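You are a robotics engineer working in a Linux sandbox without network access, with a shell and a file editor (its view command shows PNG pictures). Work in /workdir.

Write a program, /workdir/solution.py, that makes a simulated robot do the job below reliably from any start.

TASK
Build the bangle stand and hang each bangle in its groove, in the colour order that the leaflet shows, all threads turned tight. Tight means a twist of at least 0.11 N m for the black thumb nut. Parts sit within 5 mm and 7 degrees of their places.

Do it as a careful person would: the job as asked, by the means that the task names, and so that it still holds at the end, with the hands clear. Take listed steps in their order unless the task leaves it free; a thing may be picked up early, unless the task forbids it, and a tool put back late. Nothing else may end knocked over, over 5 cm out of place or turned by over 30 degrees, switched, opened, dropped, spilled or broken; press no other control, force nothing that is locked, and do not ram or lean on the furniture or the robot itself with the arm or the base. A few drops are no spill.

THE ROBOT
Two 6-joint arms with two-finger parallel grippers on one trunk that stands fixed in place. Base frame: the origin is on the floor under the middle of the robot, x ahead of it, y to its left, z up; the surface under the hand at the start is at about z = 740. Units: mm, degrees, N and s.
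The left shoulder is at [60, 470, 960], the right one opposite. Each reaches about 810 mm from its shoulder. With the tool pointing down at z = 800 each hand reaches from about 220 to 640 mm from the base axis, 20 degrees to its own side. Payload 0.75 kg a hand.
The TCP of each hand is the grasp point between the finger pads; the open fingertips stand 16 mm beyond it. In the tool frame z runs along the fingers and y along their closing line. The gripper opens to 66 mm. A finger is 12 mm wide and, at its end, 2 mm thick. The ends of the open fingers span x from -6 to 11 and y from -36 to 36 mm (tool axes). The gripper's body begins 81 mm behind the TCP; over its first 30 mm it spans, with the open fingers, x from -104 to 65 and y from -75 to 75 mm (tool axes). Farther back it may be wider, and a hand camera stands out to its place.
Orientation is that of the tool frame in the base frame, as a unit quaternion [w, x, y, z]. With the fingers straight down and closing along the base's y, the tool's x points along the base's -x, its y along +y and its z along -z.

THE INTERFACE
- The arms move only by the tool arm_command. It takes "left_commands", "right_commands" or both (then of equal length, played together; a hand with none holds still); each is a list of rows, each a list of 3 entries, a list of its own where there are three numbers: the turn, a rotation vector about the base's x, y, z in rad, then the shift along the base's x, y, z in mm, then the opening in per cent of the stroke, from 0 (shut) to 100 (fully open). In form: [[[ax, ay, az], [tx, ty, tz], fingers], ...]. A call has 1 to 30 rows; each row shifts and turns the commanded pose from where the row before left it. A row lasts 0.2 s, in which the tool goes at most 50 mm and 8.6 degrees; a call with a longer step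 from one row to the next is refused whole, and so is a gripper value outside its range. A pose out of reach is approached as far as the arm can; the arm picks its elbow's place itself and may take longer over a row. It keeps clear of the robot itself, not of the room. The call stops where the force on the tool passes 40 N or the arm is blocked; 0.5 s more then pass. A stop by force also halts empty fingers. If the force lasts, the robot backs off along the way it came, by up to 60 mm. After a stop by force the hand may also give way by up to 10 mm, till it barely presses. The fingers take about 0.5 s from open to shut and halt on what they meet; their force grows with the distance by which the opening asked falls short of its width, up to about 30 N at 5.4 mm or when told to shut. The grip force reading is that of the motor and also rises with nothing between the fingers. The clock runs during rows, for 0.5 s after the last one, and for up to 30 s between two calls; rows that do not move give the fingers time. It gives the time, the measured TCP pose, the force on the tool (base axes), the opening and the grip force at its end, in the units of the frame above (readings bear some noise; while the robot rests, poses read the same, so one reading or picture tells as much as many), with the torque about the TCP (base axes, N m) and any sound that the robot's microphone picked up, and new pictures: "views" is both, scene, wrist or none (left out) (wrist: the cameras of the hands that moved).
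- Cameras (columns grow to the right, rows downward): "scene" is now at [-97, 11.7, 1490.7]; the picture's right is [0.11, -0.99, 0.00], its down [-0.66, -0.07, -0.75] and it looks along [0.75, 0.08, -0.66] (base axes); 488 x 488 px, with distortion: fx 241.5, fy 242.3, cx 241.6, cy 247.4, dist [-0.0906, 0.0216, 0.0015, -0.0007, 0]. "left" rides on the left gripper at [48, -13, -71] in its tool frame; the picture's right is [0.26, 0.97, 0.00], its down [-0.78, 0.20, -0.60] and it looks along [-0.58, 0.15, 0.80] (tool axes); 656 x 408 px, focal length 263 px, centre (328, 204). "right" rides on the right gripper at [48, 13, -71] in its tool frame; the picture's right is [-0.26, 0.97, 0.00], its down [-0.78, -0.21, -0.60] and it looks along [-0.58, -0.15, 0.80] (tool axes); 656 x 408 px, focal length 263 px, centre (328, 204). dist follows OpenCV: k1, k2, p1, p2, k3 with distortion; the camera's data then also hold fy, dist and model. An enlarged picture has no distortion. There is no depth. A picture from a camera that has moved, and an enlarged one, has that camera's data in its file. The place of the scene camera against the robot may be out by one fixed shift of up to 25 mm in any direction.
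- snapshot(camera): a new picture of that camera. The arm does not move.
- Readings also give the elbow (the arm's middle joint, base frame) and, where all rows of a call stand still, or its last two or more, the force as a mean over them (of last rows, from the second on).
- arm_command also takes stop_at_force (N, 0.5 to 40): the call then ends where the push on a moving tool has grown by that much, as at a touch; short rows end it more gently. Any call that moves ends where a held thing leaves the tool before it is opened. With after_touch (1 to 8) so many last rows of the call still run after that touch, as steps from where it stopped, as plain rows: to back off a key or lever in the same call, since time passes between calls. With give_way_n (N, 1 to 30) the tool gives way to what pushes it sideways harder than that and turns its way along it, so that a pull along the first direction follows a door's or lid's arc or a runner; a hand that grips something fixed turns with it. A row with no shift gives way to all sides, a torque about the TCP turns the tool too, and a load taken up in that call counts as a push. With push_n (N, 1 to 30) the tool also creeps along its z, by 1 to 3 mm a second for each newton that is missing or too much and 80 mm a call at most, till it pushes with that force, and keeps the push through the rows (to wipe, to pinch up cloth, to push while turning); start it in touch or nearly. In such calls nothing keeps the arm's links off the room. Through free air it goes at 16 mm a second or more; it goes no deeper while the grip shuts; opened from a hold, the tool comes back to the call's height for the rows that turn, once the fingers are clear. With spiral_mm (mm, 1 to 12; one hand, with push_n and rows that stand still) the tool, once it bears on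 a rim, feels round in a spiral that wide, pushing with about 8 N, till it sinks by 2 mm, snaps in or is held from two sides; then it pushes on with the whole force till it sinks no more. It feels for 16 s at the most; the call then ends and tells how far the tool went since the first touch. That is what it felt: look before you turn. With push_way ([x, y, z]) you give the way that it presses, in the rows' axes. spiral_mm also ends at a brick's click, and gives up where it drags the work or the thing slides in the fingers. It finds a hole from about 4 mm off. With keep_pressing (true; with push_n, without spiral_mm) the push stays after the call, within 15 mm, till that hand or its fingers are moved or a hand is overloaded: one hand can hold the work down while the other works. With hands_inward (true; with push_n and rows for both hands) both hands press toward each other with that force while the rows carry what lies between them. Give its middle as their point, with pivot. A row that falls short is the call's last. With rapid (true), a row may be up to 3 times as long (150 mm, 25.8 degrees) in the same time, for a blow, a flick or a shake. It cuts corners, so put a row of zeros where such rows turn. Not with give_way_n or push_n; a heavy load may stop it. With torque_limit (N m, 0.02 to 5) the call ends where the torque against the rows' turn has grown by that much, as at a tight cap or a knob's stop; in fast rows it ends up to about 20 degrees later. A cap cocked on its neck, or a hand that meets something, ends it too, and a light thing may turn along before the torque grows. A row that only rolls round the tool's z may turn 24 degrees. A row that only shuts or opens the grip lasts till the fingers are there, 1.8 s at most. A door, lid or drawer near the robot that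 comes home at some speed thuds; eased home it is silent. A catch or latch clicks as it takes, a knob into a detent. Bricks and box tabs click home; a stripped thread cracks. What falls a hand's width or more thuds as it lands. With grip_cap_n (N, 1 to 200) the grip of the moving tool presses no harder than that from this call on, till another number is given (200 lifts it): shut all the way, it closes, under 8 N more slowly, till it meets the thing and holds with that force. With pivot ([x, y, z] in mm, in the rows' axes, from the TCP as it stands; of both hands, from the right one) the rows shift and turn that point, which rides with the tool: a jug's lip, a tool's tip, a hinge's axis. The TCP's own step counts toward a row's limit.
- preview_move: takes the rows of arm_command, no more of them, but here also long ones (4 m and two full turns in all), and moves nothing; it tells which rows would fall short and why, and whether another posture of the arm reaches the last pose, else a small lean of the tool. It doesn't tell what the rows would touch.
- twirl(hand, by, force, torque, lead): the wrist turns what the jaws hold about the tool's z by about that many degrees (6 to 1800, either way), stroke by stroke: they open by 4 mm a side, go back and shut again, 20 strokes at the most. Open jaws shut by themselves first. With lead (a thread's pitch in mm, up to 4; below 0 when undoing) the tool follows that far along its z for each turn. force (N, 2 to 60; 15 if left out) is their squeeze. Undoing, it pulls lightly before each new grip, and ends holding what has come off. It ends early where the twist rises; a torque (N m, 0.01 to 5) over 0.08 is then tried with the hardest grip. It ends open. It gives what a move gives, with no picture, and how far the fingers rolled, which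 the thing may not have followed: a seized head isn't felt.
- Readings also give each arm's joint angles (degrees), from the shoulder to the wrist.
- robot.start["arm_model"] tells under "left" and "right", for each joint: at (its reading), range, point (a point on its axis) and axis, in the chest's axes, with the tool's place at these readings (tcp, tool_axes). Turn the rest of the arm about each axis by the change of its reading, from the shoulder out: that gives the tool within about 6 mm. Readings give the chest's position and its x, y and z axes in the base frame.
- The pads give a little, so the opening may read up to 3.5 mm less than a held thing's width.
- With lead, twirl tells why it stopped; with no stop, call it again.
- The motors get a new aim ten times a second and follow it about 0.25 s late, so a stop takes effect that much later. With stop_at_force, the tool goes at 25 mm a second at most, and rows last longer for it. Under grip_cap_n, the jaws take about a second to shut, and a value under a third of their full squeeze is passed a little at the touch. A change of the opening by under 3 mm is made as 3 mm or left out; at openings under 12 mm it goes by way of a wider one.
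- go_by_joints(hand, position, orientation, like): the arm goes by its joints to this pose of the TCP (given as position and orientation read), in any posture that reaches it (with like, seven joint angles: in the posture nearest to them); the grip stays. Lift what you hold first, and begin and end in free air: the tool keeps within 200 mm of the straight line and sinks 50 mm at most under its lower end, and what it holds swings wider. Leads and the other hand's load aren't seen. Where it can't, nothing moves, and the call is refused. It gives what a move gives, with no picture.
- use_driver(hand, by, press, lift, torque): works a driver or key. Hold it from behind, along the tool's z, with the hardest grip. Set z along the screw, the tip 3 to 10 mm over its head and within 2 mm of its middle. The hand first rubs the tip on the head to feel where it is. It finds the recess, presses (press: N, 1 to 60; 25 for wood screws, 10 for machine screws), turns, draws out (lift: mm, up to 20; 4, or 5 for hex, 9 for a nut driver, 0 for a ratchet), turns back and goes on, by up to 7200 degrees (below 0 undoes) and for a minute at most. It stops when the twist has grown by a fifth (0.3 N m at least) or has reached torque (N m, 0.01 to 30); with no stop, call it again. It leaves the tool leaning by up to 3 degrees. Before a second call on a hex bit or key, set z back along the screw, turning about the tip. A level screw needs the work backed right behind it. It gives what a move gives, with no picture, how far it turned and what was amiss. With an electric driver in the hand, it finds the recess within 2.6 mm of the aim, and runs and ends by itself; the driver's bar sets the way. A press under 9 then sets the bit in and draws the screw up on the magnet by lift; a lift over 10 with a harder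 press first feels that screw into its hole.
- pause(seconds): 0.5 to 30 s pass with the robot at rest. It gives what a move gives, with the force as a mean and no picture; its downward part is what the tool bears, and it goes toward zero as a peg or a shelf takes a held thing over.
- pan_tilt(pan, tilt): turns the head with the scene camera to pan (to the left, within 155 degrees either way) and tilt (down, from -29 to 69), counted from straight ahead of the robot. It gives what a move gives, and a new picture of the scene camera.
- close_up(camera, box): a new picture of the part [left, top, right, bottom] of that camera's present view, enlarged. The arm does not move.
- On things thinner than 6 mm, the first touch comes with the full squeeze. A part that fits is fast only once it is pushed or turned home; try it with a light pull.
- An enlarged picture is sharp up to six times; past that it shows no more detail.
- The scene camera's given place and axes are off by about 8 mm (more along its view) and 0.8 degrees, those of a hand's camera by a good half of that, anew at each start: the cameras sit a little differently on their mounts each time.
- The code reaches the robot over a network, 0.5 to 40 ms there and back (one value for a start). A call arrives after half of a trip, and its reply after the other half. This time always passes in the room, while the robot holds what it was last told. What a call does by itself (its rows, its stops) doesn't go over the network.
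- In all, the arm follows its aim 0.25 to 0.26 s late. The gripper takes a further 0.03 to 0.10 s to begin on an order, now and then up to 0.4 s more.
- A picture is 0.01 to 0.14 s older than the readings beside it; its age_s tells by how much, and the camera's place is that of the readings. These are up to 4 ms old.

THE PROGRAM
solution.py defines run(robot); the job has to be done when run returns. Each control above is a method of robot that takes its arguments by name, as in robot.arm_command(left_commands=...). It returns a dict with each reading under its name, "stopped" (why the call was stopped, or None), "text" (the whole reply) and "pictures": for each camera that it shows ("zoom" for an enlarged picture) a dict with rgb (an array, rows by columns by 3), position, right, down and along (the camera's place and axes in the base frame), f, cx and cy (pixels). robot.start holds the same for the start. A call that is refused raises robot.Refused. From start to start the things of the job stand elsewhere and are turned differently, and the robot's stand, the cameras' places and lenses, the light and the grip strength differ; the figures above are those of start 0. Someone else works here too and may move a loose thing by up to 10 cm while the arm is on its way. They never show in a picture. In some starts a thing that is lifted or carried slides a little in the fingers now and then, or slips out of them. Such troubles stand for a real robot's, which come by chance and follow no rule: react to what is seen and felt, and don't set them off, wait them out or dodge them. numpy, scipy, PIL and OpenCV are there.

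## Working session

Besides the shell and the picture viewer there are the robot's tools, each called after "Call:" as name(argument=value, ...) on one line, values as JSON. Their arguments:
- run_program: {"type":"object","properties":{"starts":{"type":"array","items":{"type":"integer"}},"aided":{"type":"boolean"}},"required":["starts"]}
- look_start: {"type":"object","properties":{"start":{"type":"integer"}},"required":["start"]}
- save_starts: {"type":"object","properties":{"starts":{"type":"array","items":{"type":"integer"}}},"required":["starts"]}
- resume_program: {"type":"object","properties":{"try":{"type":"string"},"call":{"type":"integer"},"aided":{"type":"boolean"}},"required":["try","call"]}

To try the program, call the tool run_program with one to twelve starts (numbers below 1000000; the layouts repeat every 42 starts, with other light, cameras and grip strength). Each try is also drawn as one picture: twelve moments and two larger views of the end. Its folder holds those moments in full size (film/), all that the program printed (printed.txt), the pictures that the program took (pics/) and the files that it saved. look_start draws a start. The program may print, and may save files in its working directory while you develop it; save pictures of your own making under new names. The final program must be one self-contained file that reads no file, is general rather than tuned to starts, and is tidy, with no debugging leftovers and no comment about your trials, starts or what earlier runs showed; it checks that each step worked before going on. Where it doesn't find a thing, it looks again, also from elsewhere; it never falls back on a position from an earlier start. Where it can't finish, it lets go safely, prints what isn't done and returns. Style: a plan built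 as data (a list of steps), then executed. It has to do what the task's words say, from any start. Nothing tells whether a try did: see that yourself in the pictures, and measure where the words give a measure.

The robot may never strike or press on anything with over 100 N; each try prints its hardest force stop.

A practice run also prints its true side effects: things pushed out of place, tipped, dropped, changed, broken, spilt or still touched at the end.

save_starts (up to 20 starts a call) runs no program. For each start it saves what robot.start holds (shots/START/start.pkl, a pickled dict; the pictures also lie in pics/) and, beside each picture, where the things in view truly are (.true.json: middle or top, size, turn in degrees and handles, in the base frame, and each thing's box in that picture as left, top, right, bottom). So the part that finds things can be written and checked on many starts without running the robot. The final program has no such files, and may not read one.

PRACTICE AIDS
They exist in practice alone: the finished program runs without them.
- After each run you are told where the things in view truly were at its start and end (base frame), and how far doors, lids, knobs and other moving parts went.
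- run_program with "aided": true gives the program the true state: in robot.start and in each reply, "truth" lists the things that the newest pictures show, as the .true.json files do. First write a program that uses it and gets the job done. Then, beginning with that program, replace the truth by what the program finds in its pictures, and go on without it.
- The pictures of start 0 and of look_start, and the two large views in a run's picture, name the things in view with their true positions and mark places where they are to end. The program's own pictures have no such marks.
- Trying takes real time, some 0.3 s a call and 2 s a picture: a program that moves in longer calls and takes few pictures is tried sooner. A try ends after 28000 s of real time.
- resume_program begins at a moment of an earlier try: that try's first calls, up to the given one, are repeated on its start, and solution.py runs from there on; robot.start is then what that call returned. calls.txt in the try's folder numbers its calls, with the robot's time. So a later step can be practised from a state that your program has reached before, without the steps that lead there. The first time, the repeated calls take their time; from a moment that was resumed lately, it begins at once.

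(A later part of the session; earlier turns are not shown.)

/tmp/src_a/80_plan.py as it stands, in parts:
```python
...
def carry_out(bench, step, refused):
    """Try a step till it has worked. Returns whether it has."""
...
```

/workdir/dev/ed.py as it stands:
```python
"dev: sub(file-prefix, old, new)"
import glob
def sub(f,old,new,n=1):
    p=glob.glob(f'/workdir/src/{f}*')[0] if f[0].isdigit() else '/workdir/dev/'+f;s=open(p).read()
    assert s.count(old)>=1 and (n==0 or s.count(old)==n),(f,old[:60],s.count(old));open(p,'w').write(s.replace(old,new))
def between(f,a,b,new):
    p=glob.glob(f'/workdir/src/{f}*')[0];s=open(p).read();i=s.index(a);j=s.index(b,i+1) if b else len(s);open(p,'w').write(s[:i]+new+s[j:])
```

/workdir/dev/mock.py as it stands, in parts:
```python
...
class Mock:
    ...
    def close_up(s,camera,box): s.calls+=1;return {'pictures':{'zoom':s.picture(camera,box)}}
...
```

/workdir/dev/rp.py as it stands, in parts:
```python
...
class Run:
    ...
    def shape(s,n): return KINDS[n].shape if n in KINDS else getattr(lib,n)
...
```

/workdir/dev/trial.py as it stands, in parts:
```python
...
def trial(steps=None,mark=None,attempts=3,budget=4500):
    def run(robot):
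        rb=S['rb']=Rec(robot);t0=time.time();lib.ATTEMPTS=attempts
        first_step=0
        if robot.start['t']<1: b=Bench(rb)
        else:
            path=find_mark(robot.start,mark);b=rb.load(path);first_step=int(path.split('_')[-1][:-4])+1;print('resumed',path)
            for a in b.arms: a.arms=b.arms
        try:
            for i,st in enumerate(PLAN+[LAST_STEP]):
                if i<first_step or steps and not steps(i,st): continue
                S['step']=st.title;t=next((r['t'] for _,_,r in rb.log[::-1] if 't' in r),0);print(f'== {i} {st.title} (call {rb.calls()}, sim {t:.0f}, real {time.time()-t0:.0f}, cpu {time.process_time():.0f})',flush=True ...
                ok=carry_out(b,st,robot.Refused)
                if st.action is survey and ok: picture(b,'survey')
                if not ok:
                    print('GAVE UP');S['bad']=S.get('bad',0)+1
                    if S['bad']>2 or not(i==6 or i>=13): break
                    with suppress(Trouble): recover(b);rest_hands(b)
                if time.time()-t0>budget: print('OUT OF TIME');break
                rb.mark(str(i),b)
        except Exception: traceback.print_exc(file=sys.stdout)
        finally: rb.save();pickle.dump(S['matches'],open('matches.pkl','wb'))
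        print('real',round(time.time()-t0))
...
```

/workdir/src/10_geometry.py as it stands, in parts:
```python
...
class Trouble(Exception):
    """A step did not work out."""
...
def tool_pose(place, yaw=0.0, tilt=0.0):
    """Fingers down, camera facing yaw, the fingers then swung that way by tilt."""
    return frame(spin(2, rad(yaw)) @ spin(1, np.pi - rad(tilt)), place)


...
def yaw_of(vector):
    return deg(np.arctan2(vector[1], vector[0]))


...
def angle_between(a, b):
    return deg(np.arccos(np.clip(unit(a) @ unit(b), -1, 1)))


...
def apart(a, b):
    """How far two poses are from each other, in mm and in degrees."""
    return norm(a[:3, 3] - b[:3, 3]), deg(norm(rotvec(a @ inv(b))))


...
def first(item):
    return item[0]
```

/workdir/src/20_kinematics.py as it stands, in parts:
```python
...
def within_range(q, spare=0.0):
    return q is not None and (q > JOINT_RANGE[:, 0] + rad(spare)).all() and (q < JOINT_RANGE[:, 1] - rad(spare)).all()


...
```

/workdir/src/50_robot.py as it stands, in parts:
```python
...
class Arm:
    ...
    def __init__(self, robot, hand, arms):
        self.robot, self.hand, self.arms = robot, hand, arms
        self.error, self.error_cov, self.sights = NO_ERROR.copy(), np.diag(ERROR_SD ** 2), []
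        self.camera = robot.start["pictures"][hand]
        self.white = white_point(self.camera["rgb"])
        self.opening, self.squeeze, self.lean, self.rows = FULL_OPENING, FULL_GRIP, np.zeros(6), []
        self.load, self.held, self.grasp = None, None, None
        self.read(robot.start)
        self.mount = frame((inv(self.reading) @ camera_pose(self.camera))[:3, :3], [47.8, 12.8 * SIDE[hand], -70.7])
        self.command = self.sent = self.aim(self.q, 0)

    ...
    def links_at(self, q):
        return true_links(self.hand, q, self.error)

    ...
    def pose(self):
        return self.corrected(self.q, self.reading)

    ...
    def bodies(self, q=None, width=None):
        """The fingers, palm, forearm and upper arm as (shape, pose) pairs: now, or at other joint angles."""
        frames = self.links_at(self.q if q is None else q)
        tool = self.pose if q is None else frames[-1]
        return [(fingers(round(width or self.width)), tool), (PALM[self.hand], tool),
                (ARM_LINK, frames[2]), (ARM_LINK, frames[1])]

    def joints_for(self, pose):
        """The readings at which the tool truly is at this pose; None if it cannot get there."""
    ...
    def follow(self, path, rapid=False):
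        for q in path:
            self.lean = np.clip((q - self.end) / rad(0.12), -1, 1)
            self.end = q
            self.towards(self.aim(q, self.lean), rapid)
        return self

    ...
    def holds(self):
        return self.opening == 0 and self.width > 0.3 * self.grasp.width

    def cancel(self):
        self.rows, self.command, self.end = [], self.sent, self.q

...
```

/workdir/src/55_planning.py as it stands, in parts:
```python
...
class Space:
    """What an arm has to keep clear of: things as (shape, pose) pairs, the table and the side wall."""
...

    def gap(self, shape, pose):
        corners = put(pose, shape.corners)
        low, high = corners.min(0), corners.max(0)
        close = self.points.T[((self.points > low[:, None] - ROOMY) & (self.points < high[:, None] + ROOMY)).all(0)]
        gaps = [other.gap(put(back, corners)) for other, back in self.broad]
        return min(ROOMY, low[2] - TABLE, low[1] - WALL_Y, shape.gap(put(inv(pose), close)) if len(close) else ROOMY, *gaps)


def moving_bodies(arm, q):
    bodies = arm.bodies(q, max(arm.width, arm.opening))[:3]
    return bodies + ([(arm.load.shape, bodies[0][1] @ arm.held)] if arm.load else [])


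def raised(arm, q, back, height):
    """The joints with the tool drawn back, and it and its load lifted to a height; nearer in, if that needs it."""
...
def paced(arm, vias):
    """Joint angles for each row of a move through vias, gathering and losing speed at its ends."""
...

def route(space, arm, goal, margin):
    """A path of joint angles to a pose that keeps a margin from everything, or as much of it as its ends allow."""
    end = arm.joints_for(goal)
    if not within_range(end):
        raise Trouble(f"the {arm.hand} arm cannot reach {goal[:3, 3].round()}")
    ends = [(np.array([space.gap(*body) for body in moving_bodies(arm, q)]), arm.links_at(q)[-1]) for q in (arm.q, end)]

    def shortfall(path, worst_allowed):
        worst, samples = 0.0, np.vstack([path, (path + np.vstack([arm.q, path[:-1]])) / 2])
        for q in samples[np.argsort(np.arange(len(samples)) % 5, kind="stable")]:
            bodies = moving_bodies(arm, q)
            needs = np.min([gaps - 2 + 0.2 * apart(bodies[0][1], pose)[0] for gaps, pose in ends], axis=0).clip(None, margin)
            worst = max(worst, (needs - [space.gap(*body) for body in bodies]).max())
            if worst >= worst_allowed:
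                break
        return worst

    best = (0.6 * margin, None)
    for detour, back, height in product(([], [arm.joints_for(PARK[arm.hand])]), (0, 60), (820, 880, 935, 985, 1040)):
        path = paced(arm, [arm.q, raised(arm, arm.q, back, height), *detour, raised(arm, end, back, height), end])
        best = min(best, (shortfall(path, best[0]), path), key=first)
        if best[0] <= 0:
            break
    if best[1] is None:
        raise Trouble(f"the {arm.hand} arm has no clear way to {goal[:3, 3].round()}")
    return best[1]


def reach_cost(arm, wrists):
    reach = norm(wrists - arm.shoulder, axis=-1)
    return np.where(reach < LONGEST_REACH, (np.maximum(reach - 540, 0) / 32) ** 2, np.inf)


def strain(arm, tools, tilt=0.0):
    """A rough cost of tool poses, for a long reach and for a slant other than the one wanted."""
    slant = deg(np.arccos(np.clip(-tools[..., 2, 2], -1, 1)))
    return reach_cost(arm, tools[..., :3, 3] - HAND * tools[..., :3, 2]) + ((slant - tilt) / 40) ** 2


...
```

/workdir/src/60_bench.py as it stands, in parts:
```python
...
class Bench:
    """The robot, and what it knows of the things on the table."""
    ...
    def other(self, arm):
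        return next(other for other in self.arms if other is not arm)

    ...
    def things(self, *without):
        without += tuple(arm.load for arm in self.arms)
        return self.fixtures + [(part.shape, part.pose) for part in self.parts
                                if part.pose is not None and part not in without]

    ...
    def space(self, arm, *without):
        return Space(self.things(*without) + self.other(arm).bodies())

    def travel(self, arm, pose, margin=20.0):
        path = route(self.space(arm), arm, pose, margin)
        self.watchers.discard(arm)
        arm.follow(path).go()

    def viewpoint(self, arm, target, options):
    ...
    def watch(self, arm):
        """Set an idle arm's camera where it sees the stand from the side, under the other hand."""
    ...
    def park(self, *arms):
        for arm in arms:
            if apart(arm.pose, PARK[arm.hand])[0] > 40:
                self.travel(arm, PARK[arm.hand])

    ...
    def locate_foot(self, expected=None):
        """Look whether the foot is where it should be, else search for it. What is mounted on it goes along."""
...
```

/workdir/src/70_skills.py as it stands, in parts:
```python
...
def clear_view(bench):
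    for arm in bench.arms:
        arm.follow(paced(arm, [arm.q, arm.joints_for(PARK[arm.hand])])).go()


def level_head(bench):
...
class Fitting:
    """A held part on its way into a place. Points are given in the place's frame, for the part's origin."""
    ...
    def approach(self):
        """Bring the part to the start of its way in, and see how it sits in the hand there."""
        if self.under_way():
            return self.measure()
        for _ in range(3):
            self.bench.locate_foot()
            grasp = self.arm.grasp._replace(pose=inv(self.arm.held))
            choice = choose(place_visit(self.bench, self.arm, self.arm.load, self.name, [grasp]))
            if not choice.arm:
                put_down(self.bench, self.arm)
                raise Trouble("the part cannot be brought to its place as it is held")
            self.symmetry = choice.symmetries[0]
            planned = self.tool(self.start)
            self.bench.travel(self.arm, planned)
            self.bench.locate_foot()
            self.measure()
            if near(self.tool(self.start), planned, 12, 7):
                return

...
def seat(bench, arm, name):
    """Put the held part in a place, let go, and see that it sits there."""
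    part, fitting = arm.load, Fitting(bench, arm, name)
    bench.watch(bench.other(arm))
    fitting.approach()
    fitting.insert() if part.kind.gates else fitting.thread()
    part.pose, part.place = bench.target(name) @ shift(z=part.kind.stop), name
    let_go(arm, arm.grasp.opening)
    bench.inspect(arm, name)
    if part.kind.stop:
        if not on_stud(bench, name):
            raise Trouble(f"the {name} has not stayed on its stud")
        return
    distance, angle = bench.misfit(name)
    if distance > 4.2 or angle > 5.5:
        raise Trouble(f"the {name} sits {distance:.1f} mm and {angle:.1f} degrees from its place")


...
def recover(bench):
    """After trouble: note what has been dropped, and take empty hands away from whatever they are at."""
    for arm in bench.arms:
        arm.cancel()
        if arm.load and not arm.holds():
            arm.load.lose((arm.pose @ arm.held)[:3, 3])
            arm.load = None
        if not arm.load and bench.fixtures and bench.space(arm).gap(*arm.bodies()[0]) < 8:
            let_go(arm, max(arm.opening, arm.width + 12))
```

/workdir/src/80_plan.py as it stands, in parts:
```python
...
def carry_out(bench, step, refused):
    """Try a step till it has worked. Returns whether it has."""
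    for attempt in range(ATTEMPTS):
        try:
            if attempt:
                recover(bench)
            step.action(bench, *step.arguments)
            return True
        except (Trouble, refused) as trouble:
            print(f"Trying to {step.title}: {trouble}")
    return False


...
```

View /workdir/runs/035_start134/film.png

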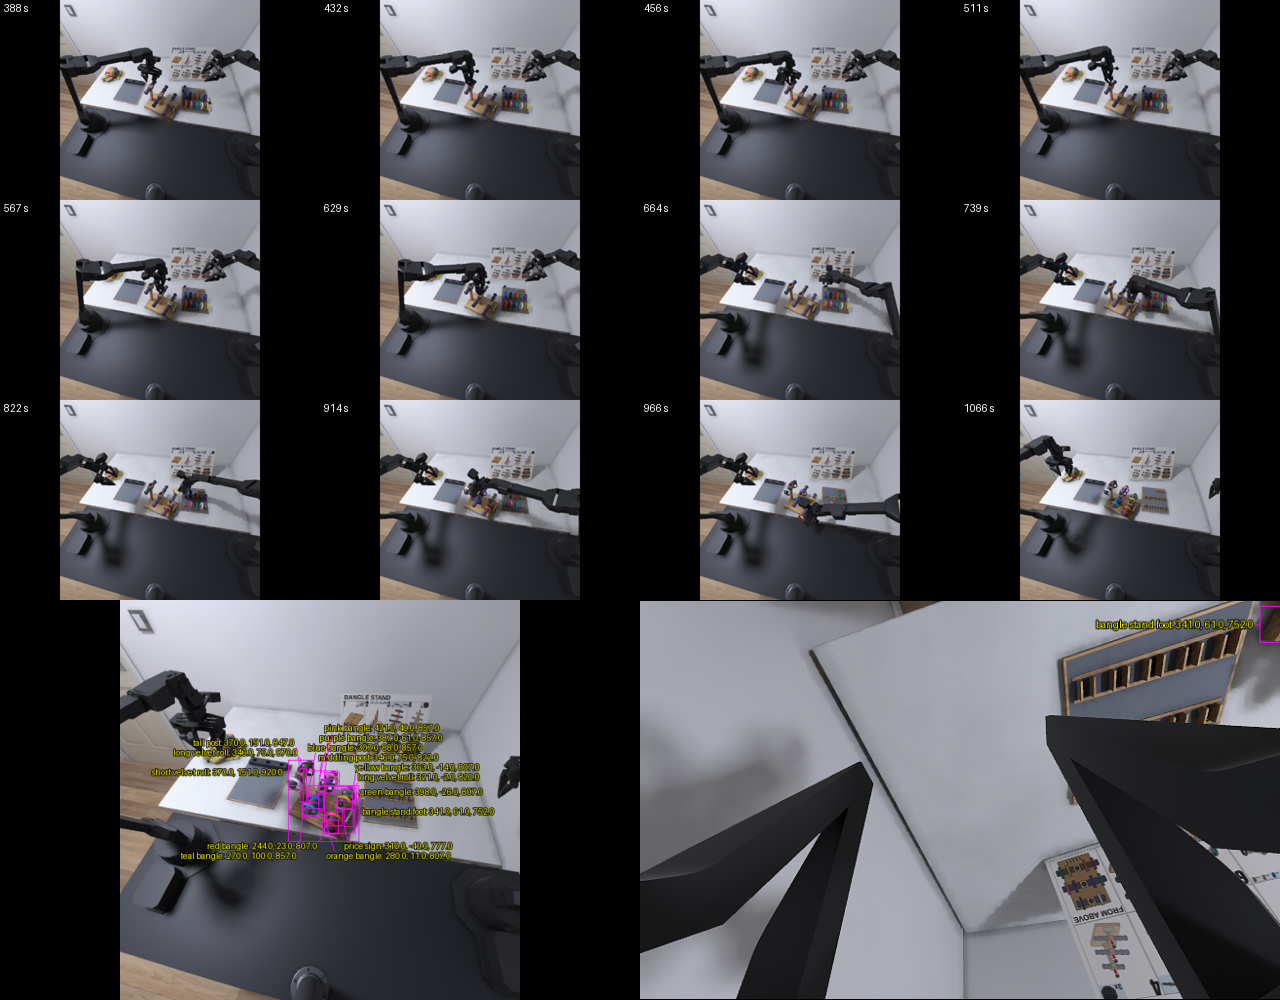

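```bash
cd /workdir; cut -c1-170 runs/035_start134/printed.txt | grep -E "==|Trying|stroke [0-9]|grip|GAVE|sight_part" | head -130
```

```text
== 13 put the top nut in its place (call 454, sim 388, real 0, cpu 0)
   459 sight_part [-1.3, -1.4, 0.1] 1.3 0.52 49
   463 grip 20.3
== 14 turn the top nut tight (call 491, sim 419, real 61, cpu 4)
   503 stroke 17 (np.float64(1.0), np.float64(0.03)) []
   505 stroke 17 (np.float64(1.0), np.float64(0.05)) []
   507 stroke 17 (np.float64(1.0), np.float64(0.02)) []
   513 stroke 17 (np.float64(1.0), np.float64(0.06)) []
   515 stroke 17 (np.float64(1.0), np.float64(0.02)) []
   517 stroke 17 (np.float64(1.0), np.float64(0.06)) []
   523 stroke 17 (np.float64(1.0), np.float64(0.0)) []
   525 stroke 17 (np.float64(0.25), inf) ['stopped in row 6 (left hand): the torque grew by the amount asked; the commanded pose is now the measured one']
   530 stroke 3 (np.float64(1.0), np.float64(0.34)) []
== 15 put the middle nut in its place (call 536, sim 511, real 217, cpu 7)
   541 sight_part [-1.2, -0.9, 0.9] 0.2 0.72 44
   546 grip 20.3
== 16 turn the middle nut tight (call 577, sim 553, real 287, cpu 10)
   588 stroke 17 (np.float64(1.0), np.float64(0.03)) []
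   590 stroke 17 (np.float64(1.0), np.float64(0.02)) []
   593 stroke 17 (np.float64(1.0), np.float64(0.07)) []
   600 stroke 17 (np.float64(1.0), np.float64(0.05)) []
   602 stroke 17 (np.float64(1.0), np.float64(0.06)) []
   605 stroke 17 (np.float64(1.0), np.float64(0.04)) []
   612 stroke 17 (np.float64(1.0), np.float64(0.04)) []
   615 stroke 17 (np.float64(0.3125), inf) ['stopped in row 7 (left hand): the torque grew by the amount asked; the commanded pose is now the measured one']
   620 stroke 3 (np.float64(1.0), np.float64(0.21)) []
== 17 put the low nut in its place (call 626, sim 652, real 463, cpu 14)
   631 sight_part [-6.5, 0.1, 6.8] 1.9 0.84 76
   637 grip 20.3
== 18 turn the low nut tight (call 666, sim 687, real 527, cpu 17)
   675 stroke 17 (np.float64(1.0), np.float64(0.02)) []
   679 stroke 17 (np.float64(1.0), np.float64(0.03)) []
   682 stroke 17 (np.float64(1.0), np.float64(0.02)) []
   688 stroke 17 (np.float64(1.0), np.float64(0.02)) []
   690 stroke 17 (np.float64(1.0), np.float64(0.04)) []
   692 stroke 17 (np.float64(1.0), np.float64(0.01)) []
   698 stroke 17 (np.float64(1.0), np.float64(0.04)) []
   700 stroke 17 (np.float64(0.3125), inf) ['stopped in row 7 (right hand): the torque grew by the amount asked; the commanded pose is now the measured one']
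   705 stroke 3 (np.float64(1.0), np.float64(0.31)) []
== 19 put the orange bangle in its place (call 711, sim 774, real 685, cpu 20)
   714 sight_part [-0.3, -0.2, -0.4] 1.9 0.8 51
   721 grip 11.2
== 20 put the yellow bangle in its place (call 744, sim 805, real 733, cpu 23)
   746 sight_part [-1.4, -0.2, -1.8] 1.9 0.84 53
   752 grip 11.2
== 21 put the blue bangle in its place (call 775, sim 833, real 784, cpu 25)
   777 sight_part [-0.7, -0.6, -0.6] 0.6 0.94 83
   785 grip 11.2
== 22 put the purple bangle in its place (call 807, sim 864, real 833, cpu 27)
   809 sight_part [-0.5, -0.9, -1.4] 2.4 0.83 52
   817 grip 11.2
== 23 put the white bangle in its place (call 840, sim 894, real 881, cpu 30)
   842 sight_part [-1.1, -1.5, -1.4] 1.7 0.96 90
   845 grip 11.2
== 24 put the black bangle in its place (call 867, sim 920, real 928, cpu 32)
   869 sight_part [-0.6, -1.0, -0.8] 2.8 0.79 50
   874 grip 11.2
== 25 put the red bangle in its place (call 897, sim 949, real 977, cpu 34)
   899 sight_part [-0.3, -0.9, -1.1] 2.1 0.83 52
   904 grip 11.2
== 26 put the green bangle in its place (call 924, sim 974, real 1026, cpu 36)
   926 sight_part [-0.1, -1.3, -1.3] 2.5 0.79 50
   929 grip 11.2
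== 27 put the teal bangle in its place (call 950, sim 998, real 1067, cpu 39)
   952 sight_part [-0.9, -0.7, -3.9] 3.0 0.81 50
   956 grip 11.2
== 28 put the pink bangle in its place (call 978, sim 1024, real 1112, cpu 41)
   980 sight_part [-1.5, -0.5, -1.3] 2.6 0.92 58
   985 grip 11.2
== 29 check the stand (call 1007, sim 1050, real 1156, cpu 43)
== 30 take the hands away (call 1040, sim 1053, real 1188, cpu 48)
```

```bash
cd /workdir; ls runs/035_start134/ | grep -E "^o10(25|31|40)"; ls runs/035_start134/pics | tail -3; ls *.png *.jpg dev/*.png dev/*.jpg 2>/dev/null | head -20; grep -rl "leaflet" runs/*/printed.txt | head -3; ls runs | head -8
```

```text
o1025_white_bangle.jpg
o1031_red_bangle.jpg
o1040_pink_bangle.jpg
995_zoom.png
996_zoom.json
996_zoom.png
004_start0
005_start6
006_start1
006_start10
006_start14
006_start17
006_start18
006_start2
```

```bash
cd /workdir; python - <<'EOF'
import cv2,glob,numpy as np,json
a=cv2.imread('runs/035_start134/pics/1039_zoom.png');b=cv2.imread('runs/035_start134/pics/1009_zoom.png')
import os
print([f for f in sorted(os.listdir('runs/035_start134/pics')) if f.startswith('10') and f.endswith('png')][:14])
print(glob.glob('/tmp/*leaf*'),glob.glob('/workdir/**/*leaf*',recursive=True)[:10])
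EOF
```

```text
['1000_zoom.png', '1001_zoom.png', '1002_zoom.png', '1008_zoom.png', '1009_zoom.png', '1010_zoom.png', '1012_zoom.png', '1018_zoom.png', '1020_zoom.png', '1021_zoom.png', '1022_zoom.png', '1023_zoom.png', '1027_zoom.png', '1028_zoom.png']
[] []
```

```bash
cd /workdir; ls -d runs/00[0-5]* old* 2>/dev/null; ls runs/004_start0/pics | head -20; ls /tmp/*.png /tmp/*.jpg 2>/dev/null | wc -l; cp solution.py /tmp/wrapper.py; cat > solution.py <<'EOF'
def run(robot):
    robot.close_up(camera="scene", box=[268,108,388,228])
EOF
```

```text
old
runs/004_start0
runs/005_start6
000_left.json
000_left.png
000_right.json
000_right.png
000_scene.json
000_scene.png
001_scene.json
001_scene.png
002_zoom.json
002_zoom.png
003_zoom.json
003_zoom.png
004_zoom.json
004_zoom.png
005_zoom.json
005_zoom.png
006_zoom.json
006_zoom.png
007_zoom.json
007_zoom.png
26
```

Call:
run_program(starts=[134])

```text
start 134: the program ran to its end; ended at 0 s after 1 calls; force stops 0; side effects: none; picture: runs/036_start134/film.png
truly, at the start (base frame, mm): bangle stand foot middle [472.0, 61.0, 752.0], turned -85.0 degrees; price sign middle [563.0, -262.0, 772.0], turned -88.0 degrees; short post middle [545.0, 298.0, 801.0], turned -93.0 degrees; long velvet roll middle [339.0, 473.0, 764.0], turned -100.0 degrees; red bangle middle [469.0, -204.0, 777.0], turned -88.0 degrees; orange bangle middle [374.0, -123.0, 777.0], turned -88.0 degrees; yellow bangle middle [380.0, -291.0, 777.0], turned -88.0 degrees; green bangle middle [471.0, -246.0, 777.0], turned -88.0 degrees; middling post middle [552.0, 434.0, 826.0], turned -93.0 degrees; long velvet roll middle [373.0, 255.0, 761.0], turned -179.0 degrees; teal bangle middle [377.0, -207.0, 777.0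], turned -88.0 degrees; blue bangle middle [466.0, -120.0, 777.0], turned -88.0 degrees; purple bangle middle [472.0, -288.0, 777.0], turned -88.0 degrees; pink bangle middle [375.0, -165.0, 777.0], turned -88.0 degrees; tall post middle [549.0, 366.0, 851.0], turned -93.0 degrees; short velvet roll middle [485.0, 423.0, 764.0], turned -110.0 degrees
truly, at the end (base frame, mm): bangle stand foot middle [472.0, 61.0, 752.0], turned -85.0 degrees; price sign middle [563.0, -262.0, 772.0], turned -88.0 degrees; short post middle [545.0, 298.0, 801.0], turned -93.0 degrees; long velvet roll middle [339.0, 473.0, 764.0], turned -100.0 degrees; red bangle middle [469.0, -204.0, 777.0], turned -88.0 degrees; orange bangle middle [374.0, -123.0, 777.0], turned -88.0 degrees; yellow bangle middle [380.0, -291.0, 777.0], turned -88.0 degrees; green bangle middle [471.0, -246.0, 777.0], turned -88.0 degrees; middling post middle [552.0, 434.0, 826.0], turned -93.0 degrees; long velvet roll middle [373.0, 255.0, 761.0], turned -179.0 degrees; teal bangle middle [377.0, -207.0, 777.0], turned -88.0 degrees; blue bangle middle [466.0, -120.0, 777.0], turned -88.0 degrees; purple bangle middle [472.0, -288.0, 777.0], turned -88.0 degrees; pink bangle middle [375.0, -165.0, 777.0], turned -88.0 degrees; tall post middle [549.0, 366.0, 851.0], turned -93.0 degrees; short velvet roll middle [485.0, 423.0, 764.0], turned -110.0 degrees
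```

```bash
cd /workdir; cp /tmp/wrapper.py solution.py; python - <<'EOF'
import cv2,numpy as np
a=cv2.imread('runs/036_start134/pics/001_zoom.png');a=cv2.resize(a,None,fx=1.6,fy=1.6,interpolation=cv2.INTER_CUBIC)
b=cv2.imread('runs/035_start134/pics/1008_zoom.png');c=cv2.imread('runs/035_start134/pics/1009_zoom.png')
h=a.shape[0];b=cv2.resize(b,None,fx=h/b.shape[0],fy=h/b.shape[0])
cv2.imwrite('/tmp/v.png',np.hstack([a,b]));print(a.shape,b.shape)
EOF
```

```text
(781, 781, 3) (781, 1256, 3)
```

View /tmp/v.png

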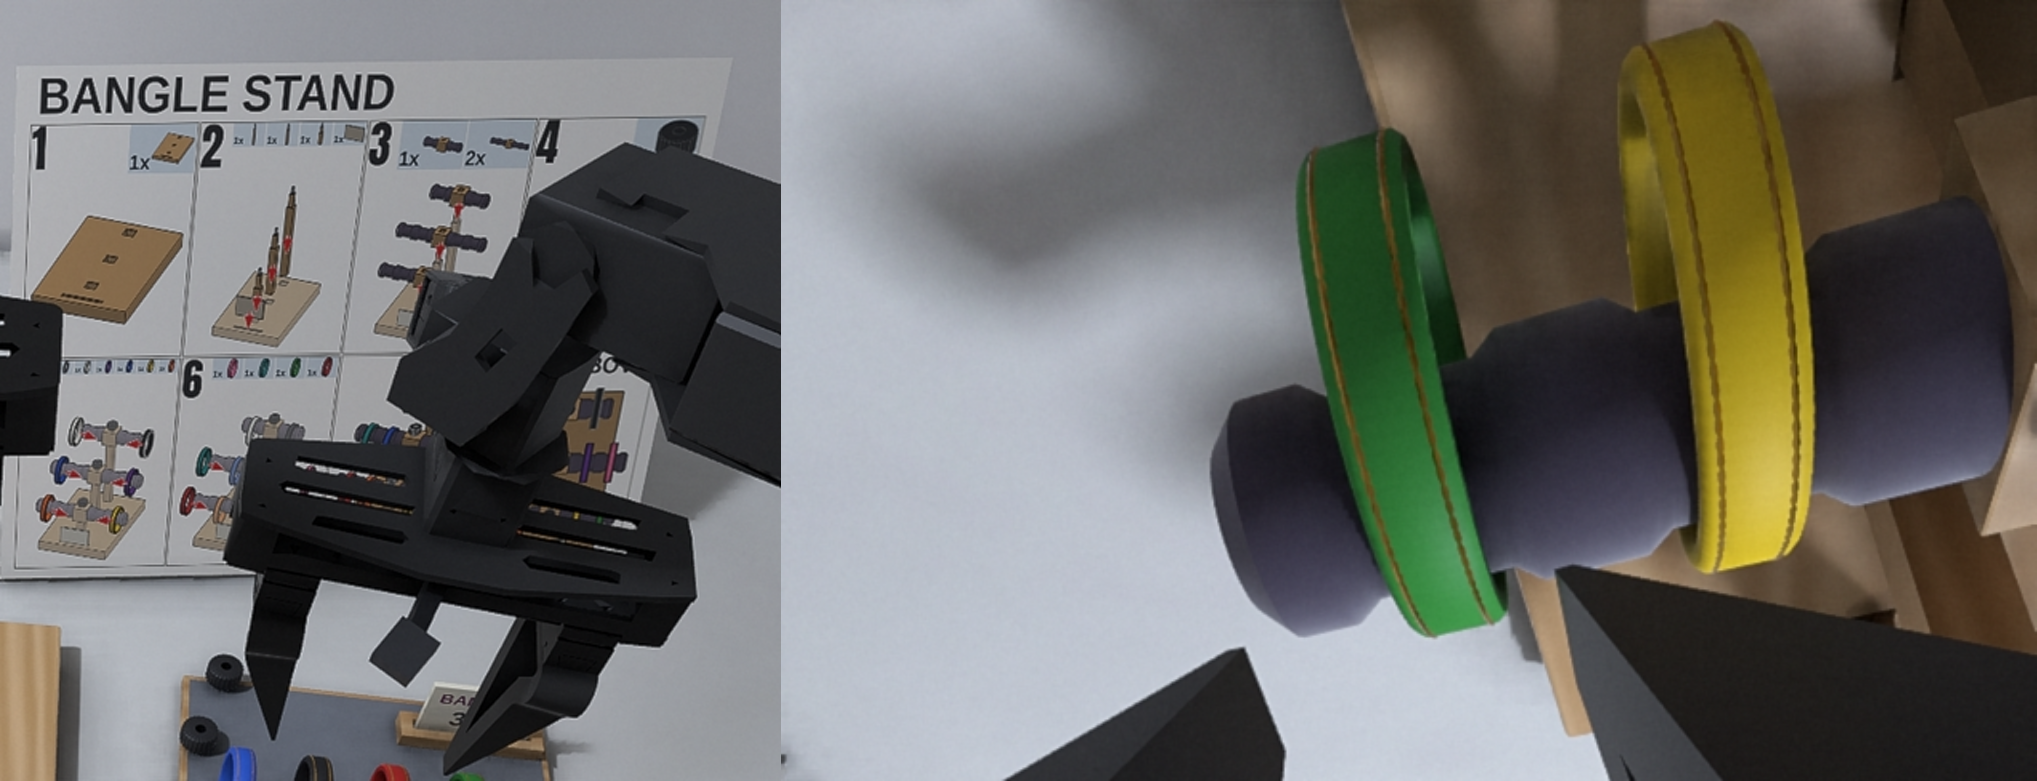

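```bash
cd /workdir/dev; cat t_mock.py; sed -n 1,128p mock.py | cut -c1-220; (timeout 500 python t_mock.py 2 2>&1 | tail -12)
```

```text
import os;os.environ['OMP_NUM_THREADS']=os.environ['OPENBLAS_NUM_THREADS']='1'
from mock import *
import sys,traceback
cv2.setNumThreads(1)
V='-v' in sys.argv;TR=float(os.environ.get('TR',0));STOP=os.environ.get('STOP')
for seed in [int(a) for a in sys.argv[1:] if a.isdigit()]:
    m=Mock(seed,TR,V);b=Bench(m);t0=time.process_time();ok=True
    try:
        for st in PLAN+[LAST_STEP]:
            m.step=st.title.replace('put the ','put ').replace(' in its place','');t,c,p,mt=m.t,time.process_time(),m.pics,m.mock_time
            ok=carry_out(b,st,Refused)
            if V: print(f'{m.step}: {m.t-t:.0f}s cpu {time.process_time()-c-(m.mock_time-mt):.1f} pics {m.pics-p}',flush=True)
            if not ok or (STOP and STOP in st.title): break
    except Exception: traceback.print_exc();ok=False
    F=m.foot.pose;bad=m.verdict()
    print(seed,'OK' if not bad else 'BAD '+m.step+' %d'%len(bad),f'foot {F[:2,3].round()} {yaw_of(F[:3,0]):.0f} edge {m.edge:.0f} t {m.t:.0f} cpu {time.process_time()-t0-m.mock_time:.0f} calls {m.calls} pics {m.pics}',flush=True)
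    if not V:
        for n in m.notes[:12]: print('    ',n)
    if not ok: cv2.imwrite(f'/tmp/fail{seed}.png',m.picture('scene',[120,150,400,430])['rgb'][...,::-1])
"dev: a kinematic stand-in for the robot, with a ray-cast renderer"
from lib import *
import lib,time,json,pickle
COL={'red':(190,40,40),'orange':(225,110,25),'yellow':(215,180,30),'green':(60,140,55),'teal':(30,135,135),'blue':(45,85,190),'purple':(120,55,160),'pink':(225,110,160),'white':(225,225,222),'black':(32,32,34)}
WOOD=(200,155,105)
def colour_of(skin,name):
    m=skin.material
    if 'bangle' in name: return COL[name.split()[0]]
    return {is_wood:WOOD,is_black:(34,34,36),is_steel:(170,172,176),is_cream:(225,215,190),is_velvet:(84,72,92)}[m]
LIGHT=unit([-.35,.3,.9])
def hit(solid,o,d):
    if isinstance(solid,Block):
        dn=d@solid.normals.T;dn=np.where(np.abs(dn)<1e-9,1e-9,dn);t=(solid.limits-solid.normals@o)/dn
        e=np.where(dn<0,t,-1e9);k=e.argmax(1);t0=e.max(1);t1=np.where(dn>0,t,1e9).min(1)
        return np.where((t1>t0)&(t0>1),t0,np.inf),solid.normals[k]
    ax=solid.axis;of,df=solid.flat(o),solid.flat(d);a=np.maximum((df**2).sum(1),1e-12);b=df@of;da=d@ax;da=np.where(np.abs(da)<1e-9,1e-9,da);oa=o@ax
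    T=np.full(len(d),np.inf);N=np.zeros_like(d)
    for r,sg in((solid.radius,-1),(solid.bore,1)):
        if r:
            disc=b*b-a*(of@of-r*r);t=(-b+sg*np.sqrt(np.maximum(disc,0)))/a;z=oa+t*da
            ok=(disc>0)&(z>solid.low)&(z<solid.high)&(t>1)&(t<T);T[ok]=t[ok];N[ok]=-sg*(of+df[ok]*t[ok,None])/r
    for z,sg in((solid.low,-1),(solid.high,1)):
        t=(z-oa)/da;rr=norm(of+df*t[:,None],axis=1);ok=(rr<solid.radius)&(rr>=solid.bore)&(t>1)&(t<T);T[ok]=t[ok];N[ok]=sg*ax
    return T,N
class Body:
    def __init__(s,name,pose): s.name,s.pose,s.kind,s.shape,s.on=name,pose,KINDS[name],KINDS[name].shape,None;s.turns=0.
class Hand:
    def __init__(s,hand,rng):
        s.hand=hand;s.err=rng.normal(size=25)*ERROR_SD*.7;s.err[14:19]*=.6;s.err[6:9]=np.clip(s.err[6:9],-12,12);s.err[11:14]*=.3
        s.mount=frame(np.array([[.26*-SIDE[hand],.97,0],[-.78,.2*-SIDE[hand],-.6],[-.58,.15*-SIDE[hand],.8]]).T,[47.8,12.8*SIDE[hand],-70.7])
        u,_,v=np.linalg.svd(s.mount[:3,:3]);s.mount[:3,:3]=u@v
        s.q=solve_joints(hand,tool_pose([360,100,1030] if hand=='left' else [390,-270,1010]));s.cmd=links(hand,s.q+SAG*gravity_torque(hand,s.q))[-1]
        s.width=66.;s.load=None;s.mz=0.;s.inside=None;s.stick=STICK*rng.uniform(.85,1.15,6);s.rel=None
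    def tool(s,q=None): return true_links(s.hand,s.q if q is None else q,s.err)[-1]
    def ik(s,T):
        r=links(s.hand,s.q)[-1];q=s.q
        for _ in range(4):
            r=r@inv(s.tool(q))@T;q2=solve_joints(s.hand,r)
            if q2 is None: return q
            q=q2
        return q
class Refused(Exception): pass
class Mock:
    Refused=Refused
    def __init__(s,seed,trouble=0.,verbose=False):
        s.rng=rng=np.random.default_rng(seed);s.seed=seed;s.t=0;s.calls=0;s.pics=0;s.notes=[];s.trouble=trouble;s.verbose=verbose;s.mock_time=0;s.step=''
        T=truth(seed);get=lambda n:[t for t in T if t['name']==n]
        f=get('bangle stand foot')[0];s.foot=Body('foot',level([*f['centre'][:2],FOOT_TOP],f['yaw']+90));s.bodies=[s.foot]
        tr=[]
        for n,off in(('tall post',-102),('red bangle',-11)):
            t=get(n)[0];tr.append(level([*t['centre'][:2],TRAY_FLOOR],t['yaw']+90)@shift(off))
        s.trays=L,R=tr;s.edge=30+50*round((json.load(open('/workdir/dev/edges.json'))[str(seed%42)]-27)/50)
        for n,sl in zip(('short','tall','middling'),POST_SLOTS): s.bodies.append(Body(n+' post',L@sl))
        for n in('long','short'):
            for t in get(n+' velvet roll'): s.bodies.append(Body(n+' roll',level(t['centre'],t['yaw']+90)))
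        for c,sl in zip('purple green red black blue yellow white teal pink orange'.split(),RACK_SLOTS): s.bodies.append(Body(c+' bangle',R@sl@turned(x=3)))
        s.bodies.append(Body('sign',R@SIGN_SLOTS[0]))
        s.leaf=level([R[0,3]+225+rng.uniform(0,30),R[1,3]+rng.uniform(20,90),TABLE],rng.uniform(0,12))
        s.fix=[(TRAY,L),(POST_HOLDER,L),(TRAY,R),(RACK,R),(SIGN_HOLDER,R),(LEAFLET,s.leaf)]
        for i in range(3): b=Body('nut',None);s.drop(b,R[:3,3],175,[0]*2+[1]);s.bodies.append(b)
        s.hands={h:Hand(h,rng) for h in SIDE}
        s.head=frame(np.array([[.11,-.99,0],[-.66,-.07,-.75],[.75,.08,-.66]]).T,[-97,11.7,1490.7]);u,_,v=np.linalg.svd(s.head[:3,:3]);s.head[:3,:3]=u@v
        s.head_told=frame(None,rng.normal(size=3)*5)@turn_about(s.head[:3,3],rad(rng.normal(size=3)*.4))@s.head
        s.cache=None;s.start=s.reply();s.start['pictures']={c:s.picture(c) for c in('scene','left','right')};s.moved=False
    def ground(s,p):
        for sh,P in s.fix+[(FOOT,s.foot.pose)]:
            if sh in(TRAY,FOOT) and (np.abs(put(inv(P),p)[:2])<sh.corners[2,:2]).all(): return P[2,3]
        return TABLE
    def drop(s,b,near,r,rests):
        sp=Space(s.fix+[(o.shape,o.pose) for o in s.bodies if o is not b])
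        for i in range(3000):
            p=near+np.r_[s.rng.uniform(-1,1,2)*(r+i/20),0];p[2]=s.ground(p);rest_=b.kind.rests[min(s.rng.choice(rests),len(b.kind.rests)-1)][0]
            P=level(p,s.rng.uniform(0,360))@shift(*-put(rest_,b.shape.middle)[:2])@rest_;c=put(P,b.shape.corners)
            if c[:,0].min()>s.edge+10 and c[:,1].min()>-500 and (r>100 or norm((p-SHOULDER['right' if p[1]<0 else 'left'])[:2])<660) and (r<100 or (np.abs(put(inv(s.trays[1]),p)[:2]-[25,0])<[135,145]).all()) and sp.gap(b
        b.pose,b.on=P,None;s.cache=None
    def note(s,t):
        t=f'[{s.step}] {t}'
        if t not in s.notes[-3:]:
            s.notes.append(t)
            if s.verbose: print('   MOCK',round(s.t),t)
    def arm_bodies(s,h):
        fr=true_links(h.hand,h.q,h.err);return [(fingers(round(h.width)),fr[-1]),(PALM[h.hand],fr[-1]),(ARM_LINK,fr[2]),(ARM_LINK,fr[1])]
    def picture(s,cam,box_=None):
        t0=time.process_time();s.pics+=1
        if cam=='scene': P=s.head;told=s.head_told;W,H,f=488,488,241.5
        else:
            h=s.hands[cam];P=h.tool()@h.mount@frame(rot(h.err[19:22]),h.err[22:25]);told=links(cam,h.q)[-1]@h.mount;W,H,f=656,408,263.
        cx,cy=W/2,H/2
        if box_:
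            l,t,r,b=box_;assert 0<=l<r<=W+1e-6 and 0<=t<b<=H+1e-6,box_
            z=W/(r-l);f*=z;cx=(cx-l)*z;cy=(cy-t)*z
        u,v=np.meshgrid(np.arange(W)+.5,np.arange(H)+.5);d=np.stack([(u-cx)/f,(v-cy)/f,np.ones_like(u)],-1)@P[:3,:3].T;o=P[:3,3]
        T=np.where(d[...,2]<-1e-3,(TABLE-o[2])/np.minimum(d[...,2],-1e-3),1e5);X=o+d*T[...,None]
        img=np.where((X[...,:1]>s.edge),np.array([205.,205,203]),np.array([45.,45,48]));img[X[...,0]>s.edge+800]=170
        items=[(b.name,b.shape,b.pose) for b in s.bodies]+[('',sh,p) for sh,p in s.fix if sh is not RACK]
        for n,h in s.hands.items(): items+=[('',sh,p) for sh,p in s.arm_bodies(h)[:1 if n==cam else 4]]
        for name,sh,pose in items:
            C=inv(P)@pose;oo=put(inv(pose),o)
            for sk in sh.skins or [Skin(sh.hull,None)]:
                for so in sk.solids:
                    c=put(C,so.corners)
                    if c[:,2].max()<5: continue
                    if c[:,2].min()<5: x0,y0,x1,y1=0,0,W,H
                    else:
                        px=c[:,:2]/c[:,2:]*f+[cx,cy];x0,y0=np.clip(px.min(0)-3,0,[W,H]).astype(int);x1,y1=np.clip(px.max(0)+3,0,[W,H]).astype(int)
                    if x1<=x0 or y1<=y0: continue
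                    sl=np.s_[y0:y1,x0:x1];dd=d[sl].reshape(-1,3)@pose[:3,:3];t,n=hit(so,oo,dd);ok=t<T[sl].ravel()
                    if not ok.any(): continue
                    p=oo+dd[ok]*t[ok,None];n=n[ok]
                    if sh is TRAY: col=np.where(((np.abs(p[:,:2])-TRAY_HALF).max(1)>-5)[:,None],WOOD,(92,94,102)).astype(float)
                    elif sh is LEAFLET: col=np.where((p[:,2:]<3),60.,np.where(((p[:,1:2]//9+p[:,2:]//11)%3==0)&(np.abs(p[:,1:2])<200)&(p[:,2:]>25),190,290.))*np.ones(3)
                    else: col=np.tile(colour_of(sk,name),(len(p),1)).astype(float)
                    if sh is FOOT:
                        for x in HOLE_X.values(): col[(np.abs(p[:,:2]-[x,0]).max(1)<8.8)&(p[:,2]>-.1)]*=.3
                        col[(np.abs(p[:,0]-SLOT_X)<2.6)&(np.abs(p[:,1])<34)&(p[:,2]>-.1)]*=.25
                    if 'roll' in name and sk.material is is_wood: col[np.abs(p[:,:2]).max(1)<5.8]*=.3
                    col*=(.62+.42*np.clip(n@pose[:3,:3].T@LIGHT,0,1))[:,None]
                    m=ok.reshape(y1-y0,x1-x0);img[sl][m]=col;T[sl][m]=t[ok]
        img=cv2.GaussianBlur(img.astype(np.float32),(0,0),.7)+s.rng.standard_normal(img.shape,np.float32)*2
        s.mock_time+=time.process_time()-t0
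        return dict(rgb=np.clip(img,0,255).astype(np.uint8),position=told[:3,3],right=told[:3,0],down=told[:3,1],along=told[:3,2],f=f,cx=cx,cy=cy)
    def snapshot(s,camera): s.calls+=1;return {'pictures':{camera:s.picture(camera)}}
    def close_up(s,camera,box): s.calls+=1;return {'pictures':{'zoom':s.picture(camera,box)}}
    def reply(s,stopped=None):
        r={'stopped':stopped,'t':s.t,'pictures':{},'text':''}
        for n,h in s.hands.items():
            T=links(n,h.q)[-1];x,y,z,w=Rotation.from_matrix(T[:3,:3]).as_quat()
            r.update({n+'_position':T[:3,3].round(1),n+'_orientation':np.round([w,x,y,z],3),n+'_width':round(h.width-(.8 if h.load else 0),1),n+'_moment':[0,0,h.mz+s.rng.normal()*.03],n+'_contact_force':[0,0,0],n+'_joint
Trying to put the low roll in its place: the right arm has no clear way to [435. -90. 896.]
Trying to put the low roll in its place: the right arm has no clear way to [435. -90. 896.]
Trying to put the low roll in its place: the right arm has no clear way to [435. -90. 896.]
Trying to put the low roll in its place: the right arm has no clear way to [435. -90. 896.]
Trying to put the low roll in its place: the right arm has no clear way to [435. -90. 896.]
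2 BAD put low roll 16 foot [ 373. -119.] -158 edge 230 t 174 cpu 19 calls 238 pics 136
```

```bash
cd /workdir/dev; cat > t_route.py <<'EOF'
import os;os.environ['OMP_NUM_THREADS']=os.environ['OPENBLAS_NUM_THREADS']='1'
from mock import *
import sys
def nm(shape): return next((n for n,k in KINDS.items() if k.shape is shape),None) or next((n for n in('TRAY','POST_HOLDER','RACK','SIGN_HOLDER','LEAFLET','ARM_LINK') if getattr(lib,n) is shape),'hand')
m=Mock(int(sys.argv[1]));b=Bench(m);old=lib.route
def rt(space,arm,goal,margin):
    try: return old(space,arm,goal,margin)
    except Trouble:
        end=arm.joints_for(goal);th=b.things()+b.other(arm).bodies()
        print('q',deg(arm.q).round(),'end',deg(end).round(),arm.pose[:3,3].round(),goal[:3,3].round(),angle_between(goal[:3,2],-EZ),angle_between(arm.pose[:3,2],-EZ))
        for q in(arm.q,end): print([round(space.gap(*x)) for x in moving_bodies(arm,q)])
        for back,h in product((0,60),(880,985,1040)):
            path=paced(arm,[arm.q,raised(arm,arm.q,back,h),raised(arm,end,back,h),end])
            G=np.array([[space.gap(*x) for x in moving_bodies(arm,q)] for q in path]);i,j=np.unravel_index((G[2:-2]).argmin(),G[2:-2].shape);i+=2
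            body=moving_bodies(arm,path[i])[j];w=min(th,key=lambda t:Space([t]).gap(*body))
            print(back,h,len(path),'min',G[i,j].round(),'at',i,'body',j,nm(w[0]),w[1][:3,3].round(),'tool',arm.links_at(path[i])[-1][:3,3].round())
        raise SystemExit
lib.route=rt
for st in PLAN: m.step=st.title;carry_out(b,st,Refused)
EOF
timeout 500 python t_route.py 2
```

```text
q [ 67.  50.  59.  24.  33. -35.] end [ 32.  31.  82.  45.  67. -99.] [297. 174. 825.] [435. -90. 896.] 40.8386780129561 39.82063655356521
[43, 25, 45, 41]
[25, 45, 45, 21]
0 880 12 min -8.0 at 3 body 1 hand [ 296.  159. 1036.] tool [330. 139. 902.]
0 985 16 min -19.0 at 4 body 1 hand [ 296.  159. 1036.] tool [ 297.  174. 1011.]
0 1040 19 min -18.0 at 5 body 1 hand [ 296.  159. 1036.] tool [ 294.  173. 1045.]
60 880 13 min 8.0 at 2 body 1 hand [ 296.  159. 1036.] tool [297. 133. 908.]
60 985 17 min -2.0 at 4 body 0 hand [ 296.  159. 1036.] tool [ 295.  141. 1000.]
60 1040 19 min -12.0 at 6 body 3 hand [ 296.  159. 1036.] tool [ 312.  119. 1066.]
```

```bash
cd /workdir/dev; PYTHONPATH=. python - <<'EOF'
from ed import *
between('55','def route(','def reach_cost(','''def detours(arm):
    """Joint angles to pass through: none, those of the arm's parking place, then some all over its side of the table."""
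    yield []
    yield [arm.joints_for(PARK[arm.hand])]
    for x, y, z in product((260, 400), (120, 300), (980, 1120)):
        point = np.array([x, y * SIDE[arm.hand], z])
        q = arm.joints_for(tool_pose(point, yaw_of(point - arm.shoulder), 20))
        if within_range(q):
            yield [q]


def route(space, arm, end, margin):
    """A path to some joint angles that keeps a margin from everything, or as much of it as its ends allow; or None."""
    ends = [(np.array([space.gap(*body) for body in moving_bodies(arm, q)]), arm.links_at(q)[-1]) for q in (arm.q, end)]

    def shortfall(path, worst_allowed):
        worst, samples = 0.0, np.vstack([path, (path + np.vstack([arm.q, path[:-1]])) / 2])
        for q in samples[np.argsort(np.arange(len(samples)) % 5, kind="stable")]:
            bodies = moving_bodies(arm, q)
            needs = np.min([gaps - 2 + 0.2 * apart(bodies[0][1], pose)[0] for gaps, pose in ends], axis=0)
            worst = max(worst, (np.minimum(needs, margin) - [space.gap(*body) for body in bodies]).max())
            if worst >= worst_allowed:
                break
        return worst

    best = (0.6 * margin, None)
    for number, detour in enumerate(detours(arm)):
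        for back, height in product((0, 60), (820, 880, 935, 985, 1040)):
            if best[0] <= 0 or number > 1 and best[1] is not None:
                return best[1]
            path = paced(arm, [arm.q, raised(arm, arm.q, back, height), *detour, raised(arm, end, back, height), end])
            best = min(best, (shortfall(path, best[0]), path), key=first)
    return best[1]


''')
sub('55','''    """A rough cost of tool poses, for a long reach and for a slant other than the one wanted."""
    slant = deg(np.arccos(np.clip(-tools[..., 2, 2], -1, 1)))
    return reach_cost(arm, tools[..., :3, 3] - HAND * tools[..., :3, 2]) + ((slant - tilt) / 40) ** 2
''','''    """A rough cost of tool poses: for a long reach, a slant other than the one wanted, and being like a failed one."""
    slant = deg(np.arccos(np.clip(-tools[..., 2, 2], -1, 1)))
    cost = reach_cost(arm, tools[..., :3, 3] - HAND * tools[..., :3, 2]) + ((slant - tilt) / 40) ** 2
    for pose in arm.failures:
        close = norm(tools[..., :3, 3] - pose[:3, 3], axis=-1) < 70
        cost += 1.5 * close * np.exp(3 * ((tools[..., :3, :3] * pose[:3, :3]).sum((-2, -1)) - 3))
    return cost
''')
sub('50','''        self.load, self.held, self.grasp = None, None, None
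''','''        self.load, self.held, self.grasp = None, None, None
        self.goal, self.failures = IDENTITY, []
''')
sub('60','''        path = route(self.space(arm), arm, pose, margin)
        self.watchers.discard(arm)
        arm.follow(path).go()
''','''        """Go to a pose by a clear way. If the other arm is in that way, it is parked first."""
        arm.goal, end, other = pose, arm.joints_for(pose), self.other(arm)
        if not within_range(end):
            raise Trouble(f"the {arm.hand} arm cannot reach {pose[:3, 3].round()}")
        roomy = min(Space(other.bodies()).gap(*body, False) for body in moving_bodies(arm, end)) > 35
        path = route(self.space(arm), arm, end, margin) if roomy or pose is PARK[arm.hand] else None
        if path is None and pose is not PARK[arm.hand]:
            self.park(other)
            path = route(self.space(arm), arm, end, margin)
        if path is None:
            raise Trouble(f"the {arm.hand} arm has no clear way to {pose[:3, 3].round()}")
        self.watchers.discard(arm)
        arm.follow(path).go()
''')
sub('55','''    def gap(self, shape, pose):
''','''    def gap(self, shape, pose, room=True):
''')
sub('55','''        gaps = [other.gap(put(back, corners)) for other, back in self.broad]
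        return min(ROOMY, low[2] - TABLE, low[1] - WALL_Y, shape.gap(put(inv(pose), close)) if len(close) else ROOMY, *gaps)
''','''        gaps = [other.gap(put(back, corners)) for other, back in self.broad] + [low[2] - TABLE, low[1] - WALL_Y] * room
        return min([shape.gap(put(inv(pose), close)) if len(close) else ROOMY, ROOMY, *gaps])
''')
sub('70','''            self.bench.travel(self.arm, planned)
            self.bench.locate_foot()
''','''            self.bench.travel(self.arm, planned)
            self.bench.watch(self.bench.other(self.arm))
            self.bench.locate_foot()
''')
sub('70','''    part, fitting = arm.load, Fitting(bench, arm, name)
    bench.watch(bench.other(arm))
''','''    part, fitting = arm.load, Fitting(bench, arm, name)
''')
sub('70','''        arm.cancel()
        if arm.load and not arm.holds():''','''        arm.cancel()
        arm.failures.append(arm.goal)
        if arm.load and not arm.holds():''')
sub('80','''    for attempt in range(ATTEMPTS):
''','''    for arm in bench.arms:
        arm.failures.clear()
    for attempt in range(ATTEMPTS):
''')
sub('trial.py',"for a in b.arms: a.arms=b.arms","for a in b.arms: a.arms=b.arms;a.goal=getattr(a,'goal',IDENTITY);a.failures=[]")
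EOF
(timeout 560 python t_mock.py 2 4 7 > /tmp/m1.txt 2>&1 &) ; TR=1 timeout 560 python t_mock.py 11 12 14 2>&1 | cut -c1-160 | tail -40; cat /tmp/m1.txt | cut -c1-160
```

```text
     [put sign] sign slid
     [put short post] short post slipped
Trying to put the middling post in its place: the middling post is not seen in the left hand
Trying to put the white bangle in its place: the right arm was stopped: the held thing left the tool
Trying to put the white bangle in its place: the white bangle is no longer where it was
Trying to put the white bangle in its place: the left hand closed to 0 mm instead of 11
Trying to put the white bangle in its place: the left hand closed to 0 mm instead of 11
Trying to put the white bangle in its place: the left hand closed to 0 mm instead of 11
12 BAD put white bangle 6 foot [412.  42.] 84 edge 330 t 790 cpu 59 calls 810 pics 424
     [put sign] sign slid
     [put middling post] middling post slid
     [put middle roll] long roll slid
     [turn the top nut tight] nut off centre by 5
     [turn the top nut tight] nut off centre by 4
     [put orange bangle] orange bangle slid
     [put yellow bangle] yellow bangle slid
     [put purple bangle] purple bangle slid
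     [put white bangle] white bangle slid
     [put white bangle] white bangle slipped
     [put white bangle] closed on nothing
Trying to put the tall post in its place: the tall post is not seen in the left hand
Trying to put the tall post in its place: the left arm was stopped: the held thing left the tool
Trying to put the top nut in its place: the nut is no longer where it was
Trying to put the low nut in its place: the nut lies otherwise than it seemed
Trying to put the white bangle in its place: the right arm was stopped: the held thing left the tool
Trying to put the white bangle in its place: the right hand closed to 0 mm instead of 11
Trying to put the white bangle in its place: the white bangle is nowhere to be seen
Trying to put the white bangle in its place: the white bangle is nowhere to be seen
Trying to put the white bangle in its place: the white bangle is nowhere to be seen
14 BAD put white bangle 6 foot [400. -28.] 90 edge 330 t 827 cpu 104 calls 1072 pics 672
     [put short post] short post slid
     [put middling post] middling post slid
     [put tall post] tall post slid
     [put tall post] tall post slipped
     [put top nut] nut moved
     [put orange bangle] orange bangle slid
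     [put yellow bangle] yellow bangle slid
     [put purple bangle] purple bangle slid
     [put white bangle] white bangle slipped
     [put white bangle] closed on nothing
Trying to put the top nut in its place: the nut lies otherwise than it seemed
Trying to put the low nut in its place: the nut lies otherwise than it seemed
2 BAD take the hands away 1 foot [ 373. -119.] -158 edge 230 t 759 cpu 69 calls 841 pics 437
4 BAD take the hands away 1 foot [406.  53.] 66 edge 280 t 760 cpu 61 calls 846 pics 437
```

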